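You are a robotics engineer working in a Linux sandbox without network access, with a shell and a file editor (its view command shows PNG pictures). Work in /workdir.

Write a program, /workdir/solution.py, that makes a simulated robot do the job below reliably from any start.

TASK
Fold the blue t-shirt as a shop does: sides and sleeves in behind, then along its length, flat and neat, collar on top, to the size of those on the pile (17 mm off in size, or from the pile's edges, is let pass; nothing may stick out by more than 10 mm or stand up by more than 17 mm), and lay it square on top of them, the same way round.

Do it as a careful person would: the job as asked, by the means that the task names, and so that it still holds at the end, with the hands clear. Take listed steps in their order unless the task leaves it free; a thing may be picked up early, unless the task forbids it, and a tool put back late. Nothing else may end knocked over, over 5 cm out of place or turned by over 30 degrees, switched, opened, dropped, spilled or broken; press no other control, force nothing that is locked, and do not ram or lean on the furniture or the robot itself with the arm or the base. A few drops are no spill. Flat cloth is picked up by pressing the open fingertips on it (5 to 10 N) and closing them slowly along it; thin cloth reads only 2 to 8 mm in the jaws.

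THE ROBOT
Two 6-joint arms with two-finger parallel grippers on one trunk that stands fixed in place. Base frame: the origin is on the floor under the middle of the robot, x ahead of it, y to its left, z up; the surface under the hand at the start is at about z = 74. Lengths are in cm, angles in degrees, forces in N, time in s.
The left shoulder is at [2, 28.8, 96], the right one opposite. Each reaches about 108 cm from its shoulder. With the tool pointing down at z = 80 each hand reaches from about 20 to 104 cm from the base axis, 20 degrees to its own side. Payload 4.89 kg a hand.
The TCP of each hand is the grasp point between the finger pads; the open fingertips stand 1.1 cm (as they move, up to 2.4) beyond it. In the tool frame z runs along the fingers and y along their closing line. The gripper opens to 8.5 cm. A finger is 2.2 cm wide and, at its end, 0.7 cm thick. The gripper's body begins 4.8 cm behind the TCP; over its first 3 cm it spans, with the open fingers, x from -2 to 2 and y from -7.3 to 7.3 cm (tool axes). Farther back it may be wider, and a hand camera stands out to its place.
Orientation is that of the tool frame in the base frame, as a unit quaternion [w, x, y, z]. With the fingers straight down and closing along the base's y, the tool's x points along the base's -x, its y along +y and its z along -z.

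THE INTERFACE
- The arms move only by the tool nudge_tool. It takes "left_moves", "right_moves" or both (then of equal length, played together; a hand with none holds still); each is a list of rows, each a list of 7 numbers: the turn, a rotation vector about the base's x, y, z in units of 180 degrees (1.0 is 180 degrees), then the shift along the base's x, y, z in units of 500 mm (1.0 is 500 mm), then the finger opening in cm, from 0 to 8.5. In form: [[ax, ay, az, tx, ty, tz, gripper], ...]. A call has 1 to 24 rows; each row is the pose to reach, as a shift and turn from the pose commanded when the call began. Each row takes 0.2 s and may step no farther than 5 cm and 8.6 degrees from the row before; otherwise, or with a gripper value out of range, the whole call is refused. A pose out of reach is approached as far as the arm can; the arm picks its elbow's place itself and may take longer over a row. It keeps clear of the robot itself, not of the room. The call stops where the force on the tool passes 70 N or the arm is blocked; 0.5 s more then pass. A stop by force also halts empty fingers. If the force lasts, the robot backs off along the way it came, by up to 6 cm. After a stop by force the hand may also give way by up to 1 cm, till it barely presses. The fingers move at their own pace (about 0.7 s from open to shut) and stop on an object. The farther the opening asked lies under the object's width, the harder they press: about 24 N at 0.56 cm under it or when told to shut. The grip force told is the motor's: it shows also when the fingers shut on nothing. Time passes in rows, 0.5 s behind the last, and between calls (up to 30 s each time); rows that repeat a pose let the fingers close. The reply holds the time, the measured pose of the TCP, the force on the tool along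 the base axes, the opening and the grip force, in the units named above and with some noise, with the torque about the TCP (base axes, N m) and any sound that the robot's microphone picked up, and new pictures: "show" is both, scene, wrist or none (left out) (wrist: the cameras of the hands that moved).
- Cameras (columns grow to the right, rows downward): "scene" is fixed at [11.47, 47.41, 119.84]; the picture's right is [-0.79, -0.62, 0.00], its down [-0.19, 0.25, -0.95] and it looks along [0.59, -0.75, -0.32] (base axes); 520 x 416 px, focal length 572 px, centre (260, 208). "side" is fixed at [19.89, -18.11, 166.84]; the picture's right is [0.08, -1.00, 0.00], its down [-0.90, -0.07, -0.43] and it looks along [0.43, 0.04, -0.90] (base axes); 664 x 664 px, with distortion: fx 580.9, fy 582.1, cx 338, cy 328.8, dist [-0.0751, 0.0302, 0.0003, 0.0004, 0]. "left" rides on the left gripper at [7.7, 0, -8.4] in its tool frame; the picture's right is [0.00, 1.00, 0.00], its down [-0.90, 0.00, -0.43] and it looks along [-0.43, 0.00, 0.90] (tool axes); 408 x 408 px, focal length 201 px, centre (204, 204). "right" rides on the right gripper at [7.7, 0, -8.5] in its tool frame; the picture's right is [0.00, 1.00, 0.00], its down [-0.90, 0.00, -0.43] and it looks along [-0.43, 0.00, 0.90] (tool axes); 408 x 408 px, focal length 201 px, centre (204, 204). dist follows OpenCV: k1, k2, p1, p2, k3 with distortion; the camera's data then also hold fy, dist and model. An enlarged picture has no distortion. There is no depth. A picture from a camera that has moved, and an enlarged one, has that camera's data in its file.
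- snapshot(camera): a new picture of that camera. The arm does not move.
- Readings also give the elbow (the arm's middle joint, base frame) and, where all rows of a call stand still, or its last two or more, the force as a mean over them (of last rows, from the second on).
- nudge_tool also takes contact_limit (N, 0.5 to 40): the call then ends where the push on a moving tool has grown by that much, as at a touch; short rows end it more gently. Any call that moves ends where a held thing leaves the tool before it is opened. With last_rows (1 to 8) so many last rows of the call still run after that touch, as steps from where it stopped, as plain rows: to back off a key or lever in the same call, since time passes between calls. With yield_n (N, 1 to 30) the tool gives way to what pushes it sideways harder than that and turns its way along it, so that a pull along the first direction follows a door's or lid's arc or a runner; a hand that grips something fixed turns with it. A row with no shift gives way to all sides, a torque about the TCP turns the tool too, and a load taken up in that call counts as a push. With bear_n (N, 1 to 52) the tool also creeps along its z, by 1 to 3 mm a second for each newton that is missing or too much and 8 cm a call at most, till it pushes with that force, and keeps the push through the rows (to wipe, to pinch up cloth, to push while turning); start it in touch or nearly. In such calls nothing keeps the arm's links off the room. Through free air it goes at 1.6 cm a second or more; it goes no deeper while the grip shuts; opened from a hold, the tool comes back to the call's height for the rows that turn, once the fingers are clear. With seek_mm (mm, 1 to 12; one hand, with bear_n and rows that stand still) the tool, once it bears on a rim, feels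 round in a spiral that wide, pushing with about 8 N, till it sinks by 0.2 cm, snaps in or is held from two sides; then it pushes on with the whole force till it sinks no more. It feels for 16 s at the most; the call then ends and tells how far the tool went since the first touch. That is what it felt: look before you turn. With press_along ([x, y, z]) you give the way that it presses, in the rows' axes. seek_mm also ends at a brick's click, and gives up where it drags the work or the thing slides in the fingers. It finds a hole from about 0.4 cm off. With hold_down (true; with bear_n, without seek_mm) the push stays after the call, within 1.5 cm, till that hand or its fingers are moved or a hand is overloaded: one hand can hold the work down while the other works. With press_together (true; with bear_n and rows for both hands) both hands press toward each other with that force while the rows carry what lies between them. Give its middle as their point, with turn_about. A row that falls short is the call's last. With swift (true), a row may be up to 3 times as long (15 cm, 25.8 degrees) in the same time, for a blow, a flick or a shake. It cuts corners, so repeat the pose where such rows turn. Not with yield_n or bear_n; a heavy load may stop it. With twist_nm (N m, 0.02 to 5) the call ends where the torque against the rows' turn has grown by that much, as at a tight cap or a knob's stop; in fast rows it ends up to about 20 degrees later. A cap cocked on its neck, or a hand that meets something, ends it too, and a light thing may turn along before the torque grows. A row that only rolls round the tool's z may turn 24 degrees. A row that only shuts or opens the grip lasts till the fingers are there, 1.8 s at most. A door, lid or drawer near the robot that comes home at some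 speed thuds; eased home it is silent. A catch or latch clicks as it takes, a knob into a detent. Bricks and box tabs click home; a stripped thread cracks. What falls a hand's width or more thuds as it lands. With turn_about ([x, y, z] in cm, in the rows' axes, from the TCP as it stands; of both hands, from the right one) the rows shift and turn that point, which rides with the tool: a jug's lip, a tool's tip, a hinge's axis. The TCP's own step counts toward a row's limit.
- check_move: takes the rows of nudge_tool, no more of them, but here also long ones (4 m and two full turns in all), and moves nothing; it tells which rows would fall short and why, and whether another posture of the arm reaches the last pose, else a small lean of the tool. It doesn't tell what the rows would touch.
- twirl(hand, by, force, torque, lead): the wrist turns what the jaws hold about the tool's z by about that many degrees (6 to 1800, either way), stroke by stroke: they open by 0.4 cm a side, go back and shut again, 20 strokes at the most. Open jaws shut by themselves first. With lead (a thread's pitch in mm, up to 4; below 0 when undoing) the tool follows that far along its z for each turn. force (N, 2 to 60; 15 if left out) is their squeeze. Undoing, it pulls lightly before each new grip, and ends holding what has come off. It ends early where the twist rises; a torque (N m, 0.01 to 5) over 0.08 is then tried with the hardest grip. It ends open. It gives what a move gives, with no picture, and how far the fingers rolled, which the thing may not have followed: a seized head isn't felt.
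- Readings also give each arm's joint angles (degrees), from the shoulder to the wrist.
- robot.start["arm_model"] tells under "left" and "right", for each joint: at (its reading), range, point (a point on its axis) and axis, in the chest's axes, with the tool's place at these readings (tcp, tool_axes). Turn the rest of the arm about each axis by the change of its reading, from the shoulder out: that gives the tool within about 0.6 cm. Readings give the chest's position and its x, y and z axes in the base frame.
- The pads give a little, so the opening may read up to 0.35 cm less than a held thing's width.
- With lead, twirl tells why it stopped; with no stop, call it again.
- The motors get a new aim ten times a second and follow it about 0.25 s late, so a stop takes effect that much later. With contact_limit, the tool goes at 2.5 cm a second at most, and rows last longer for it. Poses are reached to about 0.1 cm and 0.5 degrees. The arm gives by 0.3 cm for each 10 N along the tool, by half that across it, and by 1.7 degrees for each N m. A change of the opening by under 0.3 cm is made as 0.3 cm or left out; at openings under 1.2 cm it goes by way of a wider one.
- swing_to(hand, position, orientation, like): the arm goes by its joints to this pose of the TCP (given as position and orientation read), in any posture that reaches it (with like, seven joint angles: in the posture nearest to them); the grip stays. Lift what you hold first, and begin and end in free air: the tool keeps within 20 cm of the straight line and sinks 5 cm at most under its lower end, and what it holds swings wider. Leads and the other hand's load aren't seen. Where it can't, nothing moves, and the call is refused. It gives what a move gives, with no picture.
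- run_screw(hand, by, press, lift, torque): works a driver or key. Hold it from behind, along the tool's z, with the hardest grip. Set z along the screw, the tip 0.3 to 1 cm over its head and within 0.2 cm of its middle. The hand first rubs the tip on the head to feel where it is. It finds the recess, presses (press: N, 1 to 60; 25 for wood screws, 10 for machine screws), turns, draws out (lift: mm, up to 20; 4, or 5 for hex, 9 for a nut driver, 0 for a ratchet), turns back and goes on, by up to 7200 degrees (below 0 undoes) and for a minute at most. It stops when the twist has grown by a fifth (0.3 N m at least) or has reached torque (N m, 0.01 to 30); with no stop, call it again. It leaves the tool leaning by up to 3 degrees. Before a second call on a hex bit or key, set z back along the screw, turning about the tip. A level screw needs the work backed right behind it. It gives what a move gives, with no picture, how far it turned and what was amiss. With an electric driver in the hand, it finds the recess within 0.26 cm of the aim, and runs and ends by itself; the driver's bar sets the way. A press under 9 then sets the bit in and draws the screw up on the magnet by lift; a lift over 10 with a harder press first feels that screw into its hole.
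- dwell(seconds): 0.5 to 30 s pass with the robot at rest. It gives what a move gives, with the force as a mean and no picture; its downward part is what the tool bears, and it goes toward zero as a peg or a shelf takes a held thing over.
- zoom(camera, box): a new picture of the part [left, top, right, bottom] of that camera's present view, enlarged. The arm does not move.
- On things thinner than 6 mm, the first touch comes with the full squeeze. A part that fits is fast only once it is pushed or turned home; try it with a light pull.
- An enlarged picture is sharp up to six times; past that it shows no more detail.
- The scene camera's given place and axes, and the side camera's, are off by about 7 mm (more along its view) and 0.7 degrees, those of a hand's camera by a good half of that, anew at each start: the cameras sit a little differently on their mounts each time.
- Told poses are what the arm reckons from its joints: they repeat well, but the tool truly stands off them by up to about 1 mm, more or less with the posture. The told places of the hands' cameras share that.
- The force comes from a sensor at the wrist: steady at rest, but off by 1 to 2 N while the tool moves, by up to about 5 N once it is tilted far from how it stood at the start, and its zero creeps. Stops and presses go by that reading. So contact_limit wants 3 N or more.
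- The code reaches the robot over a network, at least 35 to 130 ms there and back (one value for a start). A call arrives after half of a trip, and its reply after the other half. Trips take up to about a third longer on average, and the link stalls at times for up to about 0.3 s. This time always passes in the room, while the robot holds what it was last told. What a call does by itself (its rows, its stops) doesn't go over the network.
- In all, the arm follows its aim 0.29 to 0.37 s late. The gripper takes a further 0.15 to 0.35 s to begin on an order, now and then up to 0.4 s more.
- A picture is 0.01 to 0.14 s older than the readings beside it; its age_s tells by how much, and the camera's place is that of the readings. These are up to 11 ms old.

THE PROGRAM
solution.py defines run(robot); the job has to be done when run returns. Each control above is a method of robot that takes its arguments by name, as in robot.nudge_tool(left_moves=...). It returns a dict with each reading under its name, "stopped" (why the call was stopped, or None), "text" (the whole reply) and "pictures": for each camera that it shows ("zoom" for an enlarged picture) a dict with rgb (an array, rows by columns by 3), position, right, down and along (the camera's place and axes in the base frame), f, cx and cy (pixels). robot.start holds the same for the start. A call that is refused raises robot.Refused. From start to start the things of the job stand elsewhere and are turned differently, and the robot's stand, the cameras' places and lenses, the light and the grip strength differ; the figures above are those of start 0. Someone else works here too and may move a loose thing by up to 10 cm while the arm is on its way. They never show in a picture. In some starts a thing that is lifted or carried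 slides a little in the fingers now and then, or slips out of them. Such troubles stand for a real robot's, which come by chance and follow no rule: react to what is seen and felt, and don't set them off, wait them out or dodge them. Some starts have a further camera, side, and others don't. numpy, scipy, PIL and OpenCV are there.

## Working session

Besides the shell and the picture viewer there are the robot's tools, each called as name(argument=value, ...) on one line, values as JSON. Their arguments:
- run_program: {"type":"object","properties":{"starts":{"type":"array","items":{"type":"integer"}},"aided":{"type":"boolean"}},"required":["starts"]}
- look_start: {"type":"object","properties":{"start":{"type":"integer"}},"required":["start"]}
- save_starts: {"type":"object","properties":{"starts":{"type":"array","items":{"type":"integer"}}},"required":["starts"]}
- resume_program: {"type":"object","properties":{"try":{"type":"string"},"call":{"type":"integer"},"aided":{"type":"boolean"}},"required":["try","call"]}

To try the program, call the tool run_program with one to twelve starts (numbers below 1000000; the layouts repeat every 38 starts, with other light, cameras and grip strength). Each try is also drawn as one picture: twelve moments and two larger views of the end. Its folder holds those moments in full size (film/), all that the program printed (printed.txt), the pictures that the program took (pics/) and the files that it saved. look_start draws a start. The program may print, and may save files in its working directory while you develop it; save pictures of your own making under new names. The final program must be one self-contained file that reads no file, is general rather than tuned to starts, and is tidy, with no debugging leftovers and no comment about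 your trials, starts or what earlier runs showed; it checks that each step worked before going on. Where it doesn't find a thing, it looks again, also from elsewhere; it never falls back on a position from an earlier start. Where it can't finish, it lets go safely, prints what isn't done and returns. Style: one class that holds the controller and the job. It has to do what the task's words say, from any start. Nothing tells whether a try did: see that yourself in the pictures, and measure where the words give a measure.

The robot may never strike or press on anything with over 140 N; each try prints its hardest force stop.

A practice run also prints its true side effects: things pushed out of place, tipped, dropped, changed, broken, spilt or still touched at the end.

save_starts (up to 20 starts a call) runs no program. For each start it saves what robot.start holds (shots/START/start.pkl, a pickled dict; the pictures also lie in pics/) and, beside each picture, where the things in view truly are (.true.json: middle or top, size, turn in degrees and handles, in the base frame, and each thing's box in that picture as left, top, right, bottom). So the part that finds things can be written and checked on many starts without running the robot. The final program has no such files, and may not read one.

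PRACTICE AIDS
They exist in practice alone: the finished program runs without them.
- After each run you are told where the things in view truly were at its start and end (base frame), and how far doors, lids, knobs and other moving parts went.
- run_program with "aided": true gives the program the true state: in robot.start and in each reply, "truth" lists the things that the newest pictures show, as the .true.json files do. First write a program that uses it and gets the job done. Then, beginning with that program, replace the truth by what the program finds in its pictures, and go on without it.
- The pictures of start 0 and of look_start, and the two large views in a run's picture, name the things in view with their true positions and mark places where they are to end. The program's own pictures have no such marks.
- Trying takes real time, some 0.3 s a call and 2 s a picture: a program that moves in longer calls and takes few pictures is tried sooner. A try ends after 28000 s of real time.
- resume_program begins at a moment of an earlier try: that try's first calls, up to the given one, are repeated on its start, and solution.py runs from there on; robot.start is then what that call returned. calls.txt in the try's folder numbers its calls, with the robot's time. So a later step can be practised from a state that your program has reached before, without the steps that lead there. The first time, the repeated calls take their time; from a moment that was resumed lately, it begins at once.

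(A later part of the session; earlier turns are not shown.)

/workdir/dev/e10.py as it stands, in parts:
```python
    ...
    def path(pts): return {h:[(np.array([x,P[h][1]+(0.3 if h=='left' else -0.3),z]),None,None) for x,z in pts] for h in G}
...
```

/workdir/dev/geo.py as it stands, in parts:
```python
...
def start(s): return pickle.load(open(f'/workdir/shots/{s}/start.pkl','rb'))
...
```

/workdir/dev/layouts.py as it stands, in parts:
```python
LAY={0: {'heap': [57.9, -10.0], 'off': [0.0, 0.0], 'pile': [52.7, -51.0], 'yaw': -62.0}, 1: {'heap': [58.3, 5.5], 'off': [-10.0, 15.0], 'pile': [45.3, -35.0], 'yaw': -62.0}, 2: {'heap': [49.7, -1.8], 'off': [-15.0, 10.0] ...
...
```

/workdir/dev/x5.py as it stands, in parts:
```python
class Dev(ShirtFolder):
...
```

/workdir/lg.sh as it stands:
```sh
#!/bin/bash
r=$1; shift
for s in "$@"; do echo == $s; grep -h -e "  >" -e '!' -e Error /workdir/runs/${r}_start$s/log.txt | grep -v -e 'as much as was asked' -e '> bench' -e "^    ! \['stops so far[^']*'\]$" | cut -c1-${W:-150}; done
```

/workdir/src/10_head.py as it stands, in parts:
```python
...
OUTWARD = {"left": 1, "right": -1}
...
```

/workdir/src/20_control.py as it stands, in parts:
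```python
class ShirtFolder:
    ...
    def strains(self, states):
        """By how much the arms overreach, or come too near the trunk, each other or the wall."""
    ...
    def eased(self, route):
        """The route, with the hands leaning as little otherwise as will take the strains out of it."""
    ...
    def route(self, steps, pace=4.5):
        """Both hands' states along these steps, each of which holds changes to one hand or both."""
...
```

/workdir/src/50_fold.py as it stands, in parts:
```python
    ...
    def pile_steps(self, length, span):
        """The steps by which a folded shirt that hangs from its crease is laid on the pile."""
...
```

```bash
cd /workdir; cat > dev/t13.py <<'E'
import sys,os,time; sys.path[:0]=['/workdir','/workdir/dev']; os.chdir('/tmp')
import numpy as np, solution as S
from geo import start
class Rb: start=start(0)
for n,L in S.LAY.items():
    f=S.Dev(Rb); f.pile_lean=float(sys.argv[1]); ox,oy=L['off']; f.right_wall=oy-75; f.pile_top=78.2; f.pile=(np.array(L['pile']),L['yaw']+90,22.7,18.7)
    y=np.clip(0,L['pile'][1]+13+24,oy); x=min(86,33+ox+48)-28
    f.state={h:np.r_[x,y+7.3*S.OUTWARD[h],104,-90*S.OUTWARD[h],0,0,0] for h in S.HANDS}
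    t=time.time(); r=f.eased(f.route(f.pile_steps(22.8,15),3.3)); t=time.time()-t
    st=np.array([f.strains(s) for s in r]); far=max(r,key=lambda s:s['left'][0])
    jump=max(np.linalg.norm(a[h][4:6]-b[h][4:6]) for a,b in zip(r,r[1:]) for h in S.HANDS)
    print(n,L['pile'],L['yaw']+90,'strain',st.max().round(1),st.max(0).argmax(),'far',far['left'][4:6].round(),far['right'][4:6].round(),'end',r[-1]['left'][4:6].round(),r[-1]['right'][4:6].round(),'jump',round(jump),round(t,1))
E
python dev/t13.py 50
```

```text
0 [52.7, -51.0] 28.0 strain 0.0 7 far [30. -9.] [18.  9.] end [54. -2.] [32.  6.] jump 8 0.4
1 [45.3, -35.0] 28.0 strain 0.0 7 far [17.  8.] [18. 10.] end [45. 20.] [9. 6.] jump 10 0.3
2 [54.2, -45.6] 2.0 strain 0.0 7 far [ 32. -16.] [20. -8.] end [ 48. -13.] [18. -7.] jump 11 0.5
3 [60.1, -28.1] 15.0 strain 0.0 3 far [19.  5.] [19.  5.] end [47.  9.] [34. 14.] jump 8 0.1
4 [68.4, -33.5] 23.0 strain 0.0 0 far [28. -1.] [18.  8.] end [45. 16.] [49. 19.] jump 6 0.3
5 [56.5, -28.9] 33.0 strain 0.0 7 far [17. 11.] [17. 11.] end [37.  4.] [34. 15.] jump 9 0.2
6 [39.2, -47.7] -4.0 strain 0.0 3 far [ 25. -10.] [20. -1.] end [50. -4.] [27. 33.] jump 9 0.3
7 [59.3, -25.7] -3.0 strain 0.0 3 far [20. -1.] [20. -1.] end [50. -8.] [ 39. -14.] jump 7 0.1
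8 [44.8, -30.7] -26.0 strain 0.0 3 far [18. -9.] [18. -9.] end [ 46. -30.] [ 10. -31.] jump 7 0.1
9 [74.0, -38.9] 17.0 strain 0.0 0 far [ 42. -20.] [19.  6.] end [48. 13.] [48. 15.] jump 8 0.5
10 [68.7, -34.6] 13.0 strain 0.0 0 far [32. -8.] [19.  4.] end [49. 11.] [49. 11.] jump 7 0.2
11 [48.8, -45.7] 15.0 strain 0.0 7 far [25. -3.] [19.  5.] end [49.  8.] [22. 11.] jump 7 0.4
12 [52.2, -37.1] 34.0 strain 0.0 7 far [16.  9.] [17. 13.] end [42.  6.] [33. 22.] jump 7 0.3
13 [67.6, -42.6] 31.0 strain 0.3 7 far [34. -8.] [17. 10.] end [31. -7.] [52. -7.] jump 8 0.5
14 [51.8, -51.2] -21.0 strain 0.1 0 far [ 38. -51.] [19. -7.] end [ 46. -19.] [11. -3.] jump 16 0.4
15 [37.2, -33.1] 21.0 strain 0.0 3 far [19.  7.] [19.  7.] end [47. 18.] [-6. 14.] jump 7 0.3
16 [53.5, -40.9] -28.0 strain 0.0 3 far [ 30. -28.] [18. -9.] end [ 44. -28.] [ 12. -28.] jump 8 0.3
17 [45.5, -46.1] -14.0 strain 0.0 7 far [ 27. -20.] [ 19. -21.] end [ 48. -13.] [2. 7.] jump 14 0.4
18 [69.1, -28.7] -29.0 strain 0.0 0 far [ 36. -28.] [ 17. -10.] end [ 44. -25.] [ 44. -24.] jump 9 0.2
19 [44.9, -25.0] 9.0 strain 0.0 3 far [20.  3.] [20.  3.] end [49.  7.] [ 3. -3.] jump 6 0.1
20 [47.4, -38.4] -11.0 strain 0.0 3 far [21. -6.] [20. -4.] end [ 49. -10.] [ 0. -5.] jump 6 0.2
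21 [58.1, -71.7] -24.0 strain 21.1 0 far [ 36. -62.] [18. -8.] end [ 23. -57.] [ 46. -20.] jump 14 0.4
22 [50.8, -35.8] -25.0 strain 0.0 3 far [ 22. -14.] [ 18. -11.] end [ 46. -25.] [ 11. -28.] jump 6 0.2
23 [78.0, -35.7] -22.0 strain 5.7 0 far [ 51. -47.] [ 18. -14.] end [ 47. -19.] [ 46. -19.] jump 14 0.4
24 [61.6, -30.9] -29.0 strain 0.0 0 far [ 28. -21.] [ 17. -10.] end [ 44. -25.] [ 44. -24.] jump 7 0.2
25 [47.2, -33.3] 21.0 strain 0.0 3 far [19.  7.] [19.  7.] end [47. 16.] [11. 11.] jump 7 0.3
26 [68.4, -38.9] -1.0 strain 0.0 0 far [ 41. -25.] [20. -0.] end [50. -1.] [50. -1.] jump 9 0.3
27 [67.7, -53.5] 32.0 strain 0.0 0 far [ 43. -32.] [17. 11.] end [ 39. -30.] [43. -6.] jump 10 0.4
28 [77.0, -39.2] -21.0 strain 7.0 0 far [ 51. -48.] [19. -8.] end [ 47. -18.] [ 47. -18.] jump 16 0.4
29 [45.6, -44.4] 15.0 strain 0.0 7 far [22.  1.] [19.  5.] end [48. 12.] [22. 20.] jump 7 0.3
30 [55.1, -45.8] -31.0 strain 0.0 0 far [ 39. -49.] [ 17. -10.] end [ 42. -30.] [ 13. -27.] jump 15 0.4
31 [64.8, -38.3] 7.0 strain 0.0 0 far [ 33. -12.] [20.  2.] end [49.  5.] [48.  6.] jump 7 0.3
32 [46.4, -48.9] 1.0 strain 0.0 3 far [ 29. -15.] [20.  0.] end [50.  0.] [32. 25.] jump 7 0.4
33 [52.5, -30.7] 18.0 strain 0.0 3 far [19.  6.] [19.  6.] end [47. 14.] [21. 23.] jump 6 0.1
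34 [62.0, -27.6] 15.0 strain 0.0 3 far [19.  5.] [19.  5.] end [48. 11.] [42. 14.] jump 5 0.1
35 [56.3, -36.0] 16.0 strain 0.0 3 far [21.  4.] [19.  6.] end [47. 11.] [32. 23.] jump 7 0.2
36 [52.8, -42.7] 22.0 strain 0.0 7 far [23.  1.] [19.  7.] end [ 33. -16.] [24. -2.] jump 11 0.5
37 [69.5, -39.7] 16.0 strain 0.0 7 far [ 38. -15.] [19. -3.] end [ 39. -13.] [ 48. -15.] jump 7 0.5
```

run_program(starts=[38,47,51,41,68,70,40,75,54,53,55,64], aided=true)

```text
start 38: the program ran to its end; ended at 179 s after 72 calls; force stops 0; side effects: none; picture: runs/023_start38/film.png
truly, at the start (base frame, cm): blue t-shirt middle [57.9, -10.0, 76.6], its own corners (two of the hem, then the upper outer ends) [[59.6, -10.8, 74.1], [56.6, -4.8, 74.1], [54.7, -1.1, 74.5], [64.0, -17.8, 74.1]], the middle of its top edge [58.6, 1.5, 74.1], 24% lying open; folded yellow t-shirt middle [52.7, -51.0, 77.1], turned -62.0 degrees; folded grey t-shirt middle [53.4, -50.6, 75.0], turned -64.0 degrees; scrap tray middle [62.5, 29.0, 75.1], turned -94.0 degrees; worn drive wheel middle [45.5, 25.0, 74.8], turned -90.0 degrees; new drive wheel middle [49.5, 32.0, 74.8], turned -90.0 degrees
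truly, at the end (base frame, cm): blue t-shirt middle [54.8, -7.8, 76.0], its own corners (two of the hem, then the upper outer ends) [[57.2, -5.3, 74.2], [60.1, -17.2, 74.8], [59.2, -6.6, 75.0], [55.3, -10.2, 74.4]], the middle of its top edge [66.5, -8.4, 74.2], 27% lying open; worn drive wheel middle [45.5, 25.0, 74.8], turned -90.0 degrees; new drive wheel middle [49.5, 32.0, 74.8], turned -90.0 degrees; scrap tray middle [62.5, 29.0, 75.1], turned -94.0 degrees; folded yellow t-shirt middle [52.7, -51.0, 77.1], turned -62.0 degrees; folded grey t-shirt middle [53.4, -50.6, 75.0], turned -64.0 degrees

start 47: the program ran to its end; ended at 222 s after 84 calls; force stops 1, the hardest at 85 N; side effects: none; picture: runs/023_start47/film.png
truly, at the start (base frame, cm): blue t-shirt middle [78.4, -12.8, 76.6], its own corners (two of the hem, then the upper outer ends) [[80.0, -13.8, 74.1], [77.8, -7.5, 74.1], [76.3, -3.6, 74.5], [83.5, -21.3, 74.1]], the middle of its top edge [80.5, -1.5, 74.1], 24% lying open; worn drive wheel middle [60.5, 30.0, 74.8], turned -90.0 degrees; folded yellow t-shirt middle [74.0, -38.9, 77.1], turned -73.0 degrees; folded grey t-shirt middle [74.9, -37.8, 75.0], turned -75.0 degrees; new drive wheel middle [64.5, 37.0, 74.8], turned -90.0 degrees; scrap tray middle [77.5, 34.0, 75.1], turned -94.0 degrees
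truly, at the end (base frame, cm): blue t-shirt middle [70.4, 1.5, 74.6], its own corners (two of the hem, then the upper outer ends) [[83.9, 13.7, 74.2], [83.7, -14.2, 74.4], [59.1, -15.9, 74.1], [62.4, 17.6, 74.1]], the middle of its top edge [51.5, 2.7, 74.2], 80% lying open; scrap tray middle [77.5, 34.0, 75.1], turned -94.0 degrees; folded yellow t-shirt middle [74.0, -38.9, 77.1], turned -73.0 degrees; folded grey t-shirt middle [74.9, -37.8, 75.0], turned -75.0 degrees; worn drive wheel middle [60.5, 30.0, 74.8], turned -90.0 degrees; new drive wheel middle [64.5, 37.0, 74.8], turned -90.0 degrees; extruder leaflet middle [97.9, 50.0, 87.3], turned -90.0 degrees

start 51: the program ran to its end; ended at 190 s after 77 calls; force stops 0; side effects: none; picture: runs/023_start51/film.png
truly, at the start (base frame, cm): blue t-shirt middle [57.0, 1.3, 76.6], its own corners (two of the hem, then the upper outer ends) [[58.7, 0.6, 74.1], [55.5, 6.4, 74.1], [53.4, 10.1, 74.5], [63.4, -6.2, 74.1]], the middle of its top edge [57.3, 12.8, 74.1], 24% lying open; folded yellow t-shirt middle [67.6, -42.6, 77.1], turned -59.0 degrees; folded grey t-shirt middle [68.2, -42.1, 75.0], turned -62.0 degrees; worn drive wheel middle [45.5, 35.0, 74.8], turned -90.0 degrees; scrap tray middle [62.5, 39.0, 75.1], turned -94.0 degrees; new drive wheel middle [49.5, 42.0, 74.8], turned -90.0 degrees
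truly, at the end (base frame, cm): blue t-shirt middle [62.2, 0.6, 74.5], its own corners (two of the hem, then the upper outer ends) [[82.9, 12.7, 75.8], [83.0, -14.1, 74.3], [49.0, -8.5, 74.9], [53.9, 16.4, 74.1]], the middle of its top edge [43.3, 0.4, 74.3], 85% lying open; folded yellow t-shirt middle [67.6, -42.6, 77.1], turned -59.0 degrees; folded grey t-shirt middle [68.2, -42.1, 75.0], turned -62.0 degrees; scrap tray middle [62.5, 39.0, 75.1], turned -94.0 degrees; extruder leaflet middle [82.8, 55.0, 87.3], turned -90.0 degrees

start 41: the program ran to its end; ended at 357 s after 179 calls; force stops 0; side effects: none; picture: runs/023_start41/film.png
truly, at the start (base frame, cm): blue t-shirt middle [51.6, -2.3, 76.6], its own corners (two of the hem, then the upper outer ends) [[53.2, -3.3, 74.1], [51.0, 3.0, 74.1], [49.5, 6.9, 74.5], [56.7, -10.8, 74.1]], the middle of its top edge [53.7, 9.0, 74.1], 24% lying open; folded yellow t-shirt middle [60.1, -28.1, 77.1], turned -75.0 degrees; folded grey t-shirt middle [61.1, -26.8, 75.0], turned -78.0 degrees; scrap tray middle [52.5, 44.0, 75.1], turned -94.0 degrees; worn drive wheel middle [35.5, 40.0, 74.8], turned -90.0 degrees; new drive wheel middle [39.5, 47.0, 74.8], turned -90.0 degrees; extruder leaflet middle [72.9, 60.0, 87.3], turned -90.0 degrees
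truly, at the end (base frame, cm): blue t-shirt middle [58.6, -28.7, 79.3], its own corners (two of the hem, then the upper outer ends) [[65.6, -21.4, 79.1], [67.9, -33.2, 78.7], [63.8, -34.4, 79.8], [58.6, -27.6, 79.0]], the middle of its top edge [69.8, -24.8, 78.3], 30% lying open; folded yellow t-shirt middle [60.1, -28.1, 77.1], turned -75.0 degrees; folded grey t-shirt middle [61.1, -26.8, 75.0], turned -78.0 degrees

start 68: the program ran to its end; ended at 186 s after 77 calls; force stops 0; side effects: none; picture: runs/023_start68/film.png
truly, at the start (base frame, cm): blue t-shirt middle [57.7, -11.0, 76.6], its own corners (two of the hem, then the upper outer ends) [[59.5, -11.5, 74.1], [55.5, -6.1, 74.1], [53.0, -2.8, 74.5], [65.0, -17.6, 74.1]], the middle of its top edge [56.4, 0.4, 74.1], 24% lying open; scrap tray middle [52.5, 34.0, 75.1], turned -94.0 degrees; worn drive wheel middle [35.5, 30.0, 74.8], turned -90.0 degrees; new drive wheel middle [39.5, 37.0, 74.8], turned -90.0 degrees; folded yellow t-shirt middle [55.1, -45.9, 77.1], turned -121.0 degrees; folded grey t-shirt middle [55.9, -45.6, 75.0], turned -124.0 degrees; extruder leaflet middle [72.9, 50.0, 87.3], turned -90.0 degrees
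truly, at the end (base frame, cm): blue t-shirt middle [53.6, 0.7, 74.5], its own corners (two of the hem, then the upper outer ends) [[72.6, 16.4, 74.1], [73.8, -14.3, 74.1], [40.1, -10.3, 75.1], [45.7, 16.6, 74.1]], the middle of its top edge [33.7, 0.3, 74.2], 85% lying open; scrap tray middle [52.5, 34.0, 75.1], turned -94.0 degrees; extruder leaflet middle [72.9, 50.0, 87.3], turned -90.0 degrees; folded yellow t-shirt middle [55.1, -45.9, 77.1], turned -121.0 degrees; folded grey t-shirt middle [55.9, -45.6, 75.0], turned -124.0 degrees; new drive wheel middle [39.5, 37.0, 74.8], turned -90.0 degrees; worn drive wheel middle [35.5, 30.0, 74.8], turned -90.0 degrees

start 70: the program ran to its end; ended at 162 s after 72 calls; force stops 0; side effects: none; picture: runs/023_start70/film.png
truly, at the start (base frame, cm): blue t-shirt middle [48.9, -23.3, 76.6], its own corners (two of the hem, then the upper outer ends) [[50.8, -23.7, 74.1], [46.6, -18.5, 74.1], [44.0, -15.2, 74.5], [56.5, -29.6, 74.1]], the middle of its top edge [47.3, -11.9, 74.1], 24% lying open; folded yellow t-shirt middle [46.4, -48.9, 77.1], turned -89.0 degrees; folded grey t-shirt middle [47.4, -48.5, 75.0], turned -92.0 degrees; scrap tray middle [47.5, 24.0, 75.1], turned -94.0 degrees; extruder leaflet middle [67.9, 40.0, 87.3], turned -90.0 degrees; new drive wheel middle [34.5, 27.0, 74.8], turned -90.0 degrees; worn drive wheel middle [30.5, 20.0, 74.8], turned -90.0 degrees
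truly, at the end (base frame, cm): blue t-shirt middle [41.3, -10.2, 75.5], its own corners (two of the hem, then the upper outer ends) [[49.7, -6.3, 75.1], [48.2, -18.2, 74.3], [47.2, -6.7, 76.2], [45.4, -13.0, 74.6]], the middle of its top edge [54.4, -10.5, 74.2], 30% lying open; worn drive wheel middle [30.5, 20.0, 74.8], turned -90.0 degrees; scrap tray middle [47.5, 24.0, 75.1], turned -94.0 degrees; new drive wheel middle [34.5, 27.0, 74.8], turned -90.0 degrees; folded yellow t-shirt middle [46.4, -48.9, 77.1], turned -89.0 degrees; folded grey t-shirt middle [47.4, -48.5, 75.0], turned -92.0 degrees

start 40: the program ran to its end; ended at 183 s after 77 calls; force stops 0; side effects: none; picture: runs/023_start40/film.png
truly, at the start (base frame, cm): blue t-shirt middle [49.7, -1.8, 76.6], its own corners (two of the hem, then the upper outer ends) [[51.6, -1.6, 74.1], [46.1, 2.2, 74.1], [42.6, 4.5, 74.5], [58.8, -5.6, 74.1]], the middle of its top edge [44.8, 8.7, 74.1], 24% lying open; folded yellow t-shirt middle [54.2, -45.6, 77.1], turned -88.0 degrees; folded grey t-shirt middle [55.2, -45.1, 75.0], turned -91.0 degrees; scrap tray middle [47.5, 39.0, 75.1], turned -94.0 degrees; extruder leaflet middle [67.9, 55.0, 87.3], turned -90.0 degrees
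truly, at the end (base frame, cm): blue t-shirt middle [50.5, 1.7, 74.5], its own corners (two of the hem, then the upper outer ends) [[68.0, 14.4, 74.5], [69.6, -16.7, 74.2], [38.2, -14.8, 74.1], [41.0, 19.1, 74.1]], the middle of its top edge [30.8, 4.1, 74.2], 88% lying open; scrap tray middle [47.5, 39.0, 75.1], turned -94.0 degrees; folded grey t-shirt middle [55.2, -45.1, 75.0], turned -91.0 degrees; folded yellow t-shirt middle [54.2, -45.6, 77.1], turned -88.0 degrees; extruder leaflet middle [67.9, 55.0, 87.3], turned -90.0 degrees

start 75: the program ran to its end; ended at 248 s after 118 calls; force stops 0; side effects: none; picture: runs/023_start75/film.png
truly, at the start (base frame, cm): blue t-shirt middle [76.6, 6.8, 76.6], its own corners (two of the hem, then the upper outer ends) [[78.0, 5.6, 74.1], [76.9, 12.2, 74.1], [76.2, 16.3, 74.5], [80.0, -2.4, 74.1]], the middle of its top edge [80.8, 17.5, 74.1], 24% lying open; worn drive wheel middle [60.5, 40.0, 74.8], turned -90.0 degrees; new drive wheel middle [64.5, 47.0, 74.8], turned -90.0 degrees; scrap tray middle [77.5, 44.0, 75.1], turned -94.0 degrees; folded yellow t-shirt middle [69.5, -39.7, 77.1], turned -74.0 degrees; folded grey t-shirt middle [70.4, -38.5, 75.0], turned -77.0 degrees
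truly, at the end (base frame, cm): blue t-shirt middle [69.3, -40.7, 79.2], its own corners (two of the hem, then the upper outer ends) [[76.8, -30.1, 78.7], [79.6, -46.5, 78.5], [72.6, -40.0, 79.1], [73.7, -41.1, 78.9]], the middle of its top edge [80.3, -37.1, 78.3], 31% lying open; folded yellow t-shirt middle [69.4, -39.8, 77.1], turned -75.0 degrees; folded grey t-shirt middle [70.4, -38.6, 75.0], turned -77.0 degrees

start 54: the program ran to its end; ended at 195 s after 80 calls; force stops 0; side effects: none; picture: runs/023_start54/film.png
truly, at the start (base frame, cm): blue t-shirt middle [39.0, -0.2, 76.6], its own corners (two of the hem, then the upper outer ends) [[40.4, -1.6, 74.1], [39.6, 5.1, 74.1], [39.0, 9.2, 74.5], [42.1, -9.6, 74.1]], the middle of its top edge [43.6, 10.3, 74.1], 24% lying open; folded yellow t-shirt middle [53.5, -40.8, 77.1], turned -118.0 degrees; folded grey t-shirt middle [54.4, -40.5, 75.0], turned -121.0 degrees; extruder leaflet middle [67.8, 55.0, 87.3], turned -90.0 degrees; scrap tray middle [47.5, 39.0, 75.1], turned -94.0 degrees
truly, at the end (base frame, cm): blue t-shirt middle [48.4, -1.1, 74.5], its own corners (two of the hem, then the upper outer ends) [[71.3, 14.7, 75.2], [69.1, -15.1, 74.1], [40.7, -15.8, 74.1], [39.6, 16.5, 74.1]], the middle of its top edge [28.4, -2.1, 74.2], 91% lying open; folded yellow t-shirt middle [53.5, -40.8, 77.1], turned -118.0 degrees; folded grey t-shirt middle [54.4, -40.5, 75.0], turned -121.0 degrees; scrap tray middle [47.5, 39.0, 75.1], turned -94.0 degrees; extruder leaflet middle [67.8, 55.0, 87.3], turned -90.0 degrees

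start 53: the program ran to its end; ended at 196 s after 82 calls; force stops 0; side effects: none; picture: runs/023_start53/film.png
truly, at the start (base frame, cm): blue t-shirt middle [46.3, -2.2, 76.6], its own corners (two of the hem, then the upper outer ends) [[47.7, -3.5, 74.1], [46.8, 3.2, 74.1], [46.2, 7.3, 74.5], [49.5, -11.5, 74.1]], the middle of its top edge [50.8, 8.4, 74.1], 24% lying open; scrap tray middle [47.5, 44.0, 75.1], turned -94.0 degrees; extruder leaflet middle [67.9, 60.0, 87.3], turned -90.0 degrees; new drive wheel middle [34.5, 47.0, 74.8], turned -90.0 degrees; worn drive wheel middle [30.5, 40.0, 74.8], turned -90.0 degrees; folded yellow t-shirt middle [37.2, -33.1, 77.1], turned -69.0 degrees; folded grey t-shirt middle [38.0, -32.2, 75.0], turned -72.0 degrees
truly, at the end (base frame, cm): blue t-shirt middle [39.5, 8.1, 75.5], its own corners (two of the hem, then the upper outer ends) [[46.6, 12.8, 75.2], [45.9, -2.9, 74.9], [45.0, 1.2, 74.3], [39.9, 12.2, 74.7]], the middle of its top edge [51.3, 12.3, 74.9], 33% lying open; worn drive wheel middle [30.5, 40.0, 74.8], turned -90.0 degrees; new drive wheel middle [34.5, 47.0, 74.8], turned -90.0 degrees; scrap tray middle [47.5, 44.0, 75.1], turned -94.0 degrees; folded yellow t-shirt middle [37.2, -33.1, 77.1], turned -69.0 degrees; folded grey t-shirt middle [38.0, -32.2, 75.0], turned -72.0 degrees

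start 55: the program ran to its end; ended at 172 s after 73 calls; force stops 1, the hardest at 70 N; side effects: none; picture: runs/023_start55/film.png
truly, at the start (base frame, cm): blue t-shirt middle [54.4, 1.3, 76.6], its own corners (two of the hem, then the upper outer ends) [[56.3, 1.5, 74.1], [50.9, 5.3, 74.1], [47.4, 7.7, 74.5], [63.5, -2.7, 74.1]], the middle of its top edge [49.7, 11.8, 74.1], 24% lying open; scrap tray middle [52.5, 39.0, 75.1], turned -94.0 degrees; worn drive wheel middle [35.5, 35.0, 74.8], turned -90.0 degrees; folded yellow t-shirt middle [45.5, -46.1, 77.1], turned -104.0 degrees; folded grey t-shirt middle [46.4, -46.1, 75.0], turned -107.0 degrees; new drive wheel middle [39.5, 42.0, 74.8], turned -90.0 degrees
truly, at the end (base frame, cm): blue t-shirt middle [46.0, -2.7, 75.3], its own corners (two of the hem, then the upper outer ends) [[55.1, -0.1, 74.7], [50.0, -12.8, 74.6], [45.9, -8.9, 75.0], [48.4, -1.5, 75.1]], the middle of its top edge [57.6, -7.4, 74.2], 32% lying open; worn drive wheel middle [35.5, 35.0, 74.8], turned -90.0 degrees; scrap tray middle [52.5, 39.0, 75.1], turned -94.0 degrees; new drive wheel middle [39.5, 42.0, 74.8], turned -90.0 degrees; folded yellow t-shirt middle [45.5, -46.1, 77.1], turned -104.0 degrees; folded grey t-shirt middle [46.4, -46.1, 75.0], turned -107.0 degrees

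start 64: the program ran to its end; ended at 200 s after 75 calls; force stops 1, the hardest at 77 N; side effects: none; picture: runs/023_start64/film.png
truly, at the start (base frame, cm): blue t-shirt middle [71.4, -4.6, 76.6], its own corners (two of the hem, then the upper outer ends) [[73.3, -4.5, 74.1], [67.9, -0.6, 74.1], [64.4, 1.8, 74.5], [80.4, -8.6, 74.1]], the middle of its top edge [66.7, 5.9, 74.1], 24% lying open; folded yellow t-shirt middle [68.4, -38.9, 77.1], turned -91.0 degrees; folded grey t-shirt middle [69.4, -38.8, 75.0], turned -94.0 degrees; worn drive wheel middle [50.5, 30.0, 74.8], turned -90.0 degrees; scrap tray middle [67.5, 34.0, 75.1], turned -94.0 degrees; new drive wheel middle [54.5, 37.0, 74.8], turned -90.0 degrees
truly, at the end (base frame, cm): blue t-shirt middle [73.9, 2.1, 74.5], its own corners (two of the hem, then the upper outer ends) [[58.6, -19.8, 75.0], [47.6, 9.6, 74.6], [72.7, 21.4, 74.2], [87.8, -14.4, 74.1]], the middle of its top edge [86.6, 10.3, 74.2], 84% lying open; scrap tray middle [67.5, 34.0, 75.1], turned -94.0 degrees; folded yellow t-shirt middle [68.4, -38.9, 77.1], turned -91.0 degrees; folded grey t-shirt middle [69.4, -38.8, 75.0], turned -94.0 degrees; extruder leaflet middle [87.9, 50.0, 87.3], turned -90.0 degrees; new drive wheel middle [54.5, 37.0, 74.8], turned -90.0 degrees; worn drive wheel middle [50.5, 30.0, 74.8], turned -90.0 degrees
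```

```bash
cd /workdir; W=130 ./lg.sh 023 38 47 51 41 68 70 40 75 54 53 55 64 | grep -v -e variant | sed 's/  > //' | cut -c1-140; G=1 H=32 N=9 python dev/seq.py 023 14 190 38 47 51 68 70 40 54 53 55 64
```

```text
== 38
fit False [75.93, -3.45] -176.34 False 333.89 9.67 12.55 -4.53
fit False [83.04, 7.38] -175.47 False 1040.91 9.1 23.7 -16.78
fit True [83.95, 0.72] -179.49 False 1398.72 0.92 24.22 -23.0
side [84.69, 0.42] -179.17 0.99 [[-15.1, -15.3, -15.7, -21.7, -21.2], [8.4, 8.4, 8.6, 8.6, 8.7]]
strip [62.74, 1.28] 180.5 43.58 19.09
package [52.98, 1.11] 183.0 22.23 19.46 pile [52.43, -50.65] 29.5 22.88 19.07
    ! ['left hand out of reach, approached as far as the arm can: row 12 (row 12: the arm would meet the other arm; short by 2.0 c
== 47
fit False [97.56, -7.84] 179.47 False 313.97 10.41 12.35 -4.05
fit False [98.06, 8.08] -178.25 False 965.25 8.78 22.33 -15.73
    ! ['stops so far: 1, the hardest at 85 N', 'stopped in row 3 (right hand): the force on the tool passed its limit at 85 N (the
    ! ['stops so far: 2, the hardest at 85 N', 'stopped in row 1 (left hand): the arm was blocked (hand on the other arm); the com
fit False [104.7, 5.6] 179.64 True 527.04 13.59 14.01 -10.67
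fit False [99.4, -23.01] 168.5 False 603.99 8.61 9.15 -20.16
fit False [98.4, 6.97] 176.5 True 926.09 6.73 15.11 -16.94
fit False [96.05, -1.16] -175.24 False 1061.71 5.7 16.09 -20.3
== 51
fit False [75.02, 7.65] -173.99 False 333.28 9.53 12.57 -4.47
fit False [83.93, 9.64] -174.84 False 987.51 10.33 22.44 -17.18
fit False [83.63, 1.24] -178.07 False 1242.62 0.61 15.17 -20.88
fit False [84.78, 0.25] -179.5 False 1277.74 1.42 15.75 -22.57
fit False [85.56, 1.1] -178.14 False 1270.05 0.93 15.87 -20.86
fit False [85.56, 0.2] -178.84 False 1268.81 1.07 15.85 -20.61
== 41
fit False [70.49, 2.5] 179.37 False 314.99 10.34 12.45 -3.96
fit False [73.52, 15.65] -178.73 False 947.76 7.05 21.69 -15.34
fit False [75.68, 5.58] 179.15 False 1226.7 2.52 19.81 -20.62
fit False [77.56, 6.98] -178.99 False 1237.79 2.28 20.46 -20.28
fit False [77.79, 6.75] -175.97 False 1230.92 2.19 19.13 -20.24
fit True [78.32, 7.86] -174.98 False 1230.85 2.28 19.6 -20.3
side [78.55, 6.84] -175.3 0.99 [[-15.2, -15.2, -15.5, -19.9, -18.7], [7.6, 8.9, 8.7, 8.4, 8.5]]
strip [56.03, 5.15] 187.0 42.07 18.32
package [45.5, 3.69] 181.5 21.5 18.74 pile [59.91, -28.2] 16.0 22.04 18.53
    ! ['left hand out of reach, approached as far as the arm can: row 1 (row 1: the arm would meet the other arm; short by 1.9 cm 
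    ! ['left hand out of reach, approached as far as the arm can: row 1 (row 1: the arm would meet the other arm; short by 2.4 cm 
    ! ['left hand out of reach, approached as far as the arm can: row 1 (row 1: the arm would meet the other arm; short by 2.7 cm 
    ! ['right hand out of reach, approached as far as the arm can: row 1 (row 1: the arm would meet the other arm; short by 2.9 cm
    ! ['left hand out of reach, approached as far as the arm can: row 1 (row 1: the arm would meet the other arm; short by 2.3 cm 
    ! ['left hand out of reach, approached as far as the arm can: row 1 (row 1: the arm would meet the other arm; short by 3.0 cm 
    ! ['right hand out of reach, approached as far as the arm can: row 1 (row 1: the arm would meet the other arm; short by 2.9 cm
    ! ['left hand out of reach, approached as far as the arm can: row 1 (row 1: the arm would meet the other arm; short by 2.2 cm 
    ! ['left hand out of reach, approached as far as the arm can: row 1 (row 1: the arm would meet the other arm; short by 3.0 cm 
    ! ['right hand out of reach, approached as far as the arm can: row 1 (row 1: the arm would meet the other arm; short by 2.9 cm
    ! ['left hand out of reach, approached as far as the arm can: row 1 (row 1: the arm would meet the other arm; short by 2.3 cm 
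    ! ['left hand out of reach, approached as far as the arm can: row 1 (row 1: the arm would meet the other arm; short by 3.0 cm 
    ! ['right hand out of reach, approached as far as the arm can: row 1 (row 1: the arm would meet the other arm; short by 3.0 cm
    ! ['left hand out of reach, approached as far as the arm can: row 1 (row 1: the arm would meet the other arm; short by 2.2 cm 
    ! ['left hand out of reach, approached as far as the arm can: row 1 (row 1: the arm would meet the other arm; short by 3.0 cm 
    ! ['right hand out of reach, approached as far as the arm can: row 1 (row 1: the arm would meet the other arm; short by 3.0 cm
    ! ['left hand out of reach, approached as far as the arm can: row 1 (row 1: the arm would meet the other arm; short by 4.5 cm 
    ! ['left hand out of reach, approached as far as the arm can: row 1 (row 1: the arm would meet the other arm; short by 3.0 cm 
    ! ['right hand out of reach, approached as far as the arm can: row 1 (row 1: the arm would meet the other arm; short by 3.0 cm
final [-1.41, 0.73] -86.5 20.74 20.42
    ! ['left hand out of reach, approached as far as the arm can: row 1 (row 1: the arm would meet the other arm; short by 4.5 cm 
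    ! ['left hand out of reach, approached as far as the arm can: row 1 (row 1: the arm would meet the other arm; short by 3.0 cm 
    ! ['right hand out of reach, approached as far as the arm can: row 1 (row 1: the arm would meet the other arm; short by 3.0 cm
    ! ['left hand out of reach, approached as far as the arm can: row 1 (row 1: the arm would meet the other arm; short by 4.5 cm 
    ! ['left hand out of reach, approached as far as the arm can: row 1 (row 1: the arm would meet the other arm; short by 3.0 cm 
    ! ['right hand out of reach, approached as far as the arm can: row 1 (row 1: the arm would meet the other arm; short by 3.0 cm
    ! ['left hand out of reach, approached as far as the arm can: row 1 (row 1: the arm would meet the other arm; short by 2.4 cm 
profile a
    ! ['left hand out of reach, approached as far as the arm can: row 1 (row 1: the arm would meet the other arm; short by 4.5 cm 
    ! ['left hand out of reach, approached as far as the arm can: row 1 (row 1: the arm would meet the other arm; short by 4.4 cm 
    ! ['left hand out of reach, approached as far as the arm can: row 1 (row 1: the arm would meet the other arm; short by 3.0 cm 
    ! ['right hand out of reach, approached as far as the arm can: row 1 (row 1: the arm would meet the other arm; short by 3.0 cm
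    ! ['left hand out of reach, approached as far as the arm can: row 1 (row 1: the arm would meet the other arm; short by 4.4 cm 
    ! ['left hand out of reach, approached as far as the arm can: row 1 (row 1: the arm would meet the other arm; short by 3.0 cm 
    ! ['right hand out of reach, approached as far as the arm can: row 1 (row 1: the arm would meet the other arm; short by 3.0 cm
final2 [-0.44, 0.19] 2.5 22.08 19.12
profile b
== 68
fit False [74.84, -2.89] -170.11 False 306.69 9.58 13.41 -7.05
fit False [74.75, 9.01] -174.2 False 939.17 11.41 20.31 -17.91
fit False [73.95, 0.56] -177.05 False 1246.6 1.26 16.61 -21.98
fit False [75.69, 0.07] -178.14 False 1239.4 2.38 16.71 -22.01
fit False [76.69, -0.21] -179.24 False 1232.31 2.39 17.13 -19.76
fit False [76.7, -0.03] -178.68 False 1230.96 2.52 17.01 -19.86
== 70
fit False [66.24, -14.43] -166.74 False 326.17 9.96 12.91 -7.86
fit False [69.55, 0.1] -175.22 False 978.92 10.44 20.91 -16.59
fit True [69.69, -5.6] -179.24 False 1382.12 0.57 23.65 -22.2
side [70.24, -6.45] -179.42 1.0 [[-15.0, -15.3, -15.8, -21.3, -20.2], [8.8, 9.0, 8.9, 8.8, 8.9]]
strip [48.29, -6.19] 181.0 43.26 18.4
package [38.36, -6.23] 179.5 21.51 18.36 pile [45.82, -49.06] 1.5 22.44 18.59
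    ! ['left hand out of reach, approached as far as the arm can: row 10 (row 10: the arm would meet the other arm; short by 2.0 c
== 40
fit False [84.11, -5.26] 171.75 False 279.8 22.0 11.07 -8.95
fit False [72.75, 8.74] -177.42 False 825.74 12.92 20.22 -16.1
fit False [74.14, -0.18] 176.73 False 1188.55 4.22 19.47 -21.74
fit False [74.79, 0.06] 176.09 False 1193.34 3.87 19.67 -20.33
fit False [74.61, -0.15] 175.99 False 1204.19 3.72 19.83 -20.3
fit False [74.49, -0.11] 176.14 False 1210.83 3.78 19.79 -19.99
== 75
fit False [97.1, 7.89] 169.12 False 324.81 10.93 13.69 -6.81
fit False [99.93, 9.23] -175.97 False 999.47 9.57 21.98 -16.41
fit True [90.76, 0.09] -177.81 False 1302.89 2.01 21.26 -23.55
side [91.09, -0.76] -178.49 0.98 [[-15.0, -15.3, -15.8, -21.9, -20.8], [7.6, 8.3, 8.6, 8.7, 9.1]]
    ! ['left hand out of reach, approached as far as the arm can: row 5 (row 5: the arm would meet the other arm; short by 2.0 cm 
    ! ['left hand out of reach, approached as far as the arm can: row 1 (row 1: the arm would meet the other arm; short by 0.8 cm 
    ! ['left hand out of reach, approached as far as the arm can: row 2 (row 2: the arm would meet the other arm; short by 3.2 cm 
strip [68.77, -0.59] 183.0 43.97 18.71
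package [59.05, -1.12] 183.0 21.85 18.85 pile [69.71, -39.71] 16.5 22.29 18.66
final [0.05, -0.77] 0.5 21.42 21.17
profile a
final2 [0.15, -0.89] 3.0 21.97 21.0
profile b
== 54
fit False [58.56, 2.1] 170.12 False 303.67 10.92 12.73 -3.69
fit False [67.31, 7.95] 179.92 False 1036.29 5.8 24.42 -15.37
    ! ['left hand out of reach, approached as far as the arm can: row 16 (row 16: the arm would meet the other arm; short by 0.7 c
fit False [65.36, 10.38] -175.69 True 1164.91 1.87 23.74 -14.35
fit False [72.31, 0.97] 178.53 True 1146.96 10.85 20.61 -21.82
fit False [72.27, -1.18] 178.9 False 1107.51 2.3 13.66 -21.3
fit False [70.7, -1.39] -179.72 False 1259.4 1.77 18.77 -20.13
== 53
fit False [65.55, -1.05] 169.04 False 318.75 10.67 12.81 -4.23
fit False [69.15, 11.9] -176.73 False 959.09 10.13 22.37 -16.59
fit False [72.08, 3.06] 175.8 False 1213.79 2.85 20.16 -18.92
fit True [73.2, 3.05] 176.25 False 1243.66 2.78 19.97 -20.26
side [73.5, 2.41] 175.49 0.99 [[-13.5, -15.3, -15.7, -20.0, -18.6], [7.4, 8.4, 9.2, 9.3, 9.6]]
strip [50.41, 4.19] 175.5 42.26 18.75
package [41.07, 4.59] 173.5 21.61 19.04 pile [36.91, -33.49] 23.5 22.56 18.57
    ! ['left hand out of reach, approached as far as the arm can: row 18 (row 18: the arm would meet the other arm; short by 1.7 c
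== 55
    ! ['stops so far: 1, the hardest at 70 N', 'stopped in row 20 (right hand): the force on the tool passed its limit at 70 N (th
fit False [87.33, -5.23] 165.65 False 326.05 20.53 11.83 -8.98
fit False [72.39, 8.85] -177.57 False 1063.71 5.81 22.99 -15.71
fit True [74.92, -0.19] -178.45 False 1315.74 1.1 20.75 -20.47
side [75.41, -0.6] -178.6 0.99 [[-15.0, -15.3, -15.8, -20.4, -18.6], [9.5, 9.2, 9.2, 9.0, 9.2]]
strip [53.01, -0.7] 182.5 43.22 18.82
package [43.74, -1.03] 182.5 23.02 19.5 pile [45.47, -46.02] -12.5 22.84 18.96
    ! ['left hand out of reach, approached as far as the arm can: row 14 (row 14: the arm would meet the other arm; short by 2.1 c
== 64
fit False [103.9, -11.54] 165.51 False 325.19 20.48 11.68 -9.06
fit False [90.22, 9.2] -176.32 False 925.42 11.78 22.36 -16.37
    ! ['stops so far: 1, the hardest at 77 N', 'stopped in row 3 (left hand): the force on the tool passed its limit at 77 N (the 
fit False [90.25, 7.21] 178.99 False 673.51 12.95 12.62 -14.36
fit False [94.12, -0.33] 177.98 False 1127.29 4.75 21.26 -17.41
fit False [93.57, 2.51] -177.81 False 1181.36 5.02 21.7 -19.38
fit False [93.8, 3.74] -176.37 False 1205.33 4.32 21.08 -21.33
```

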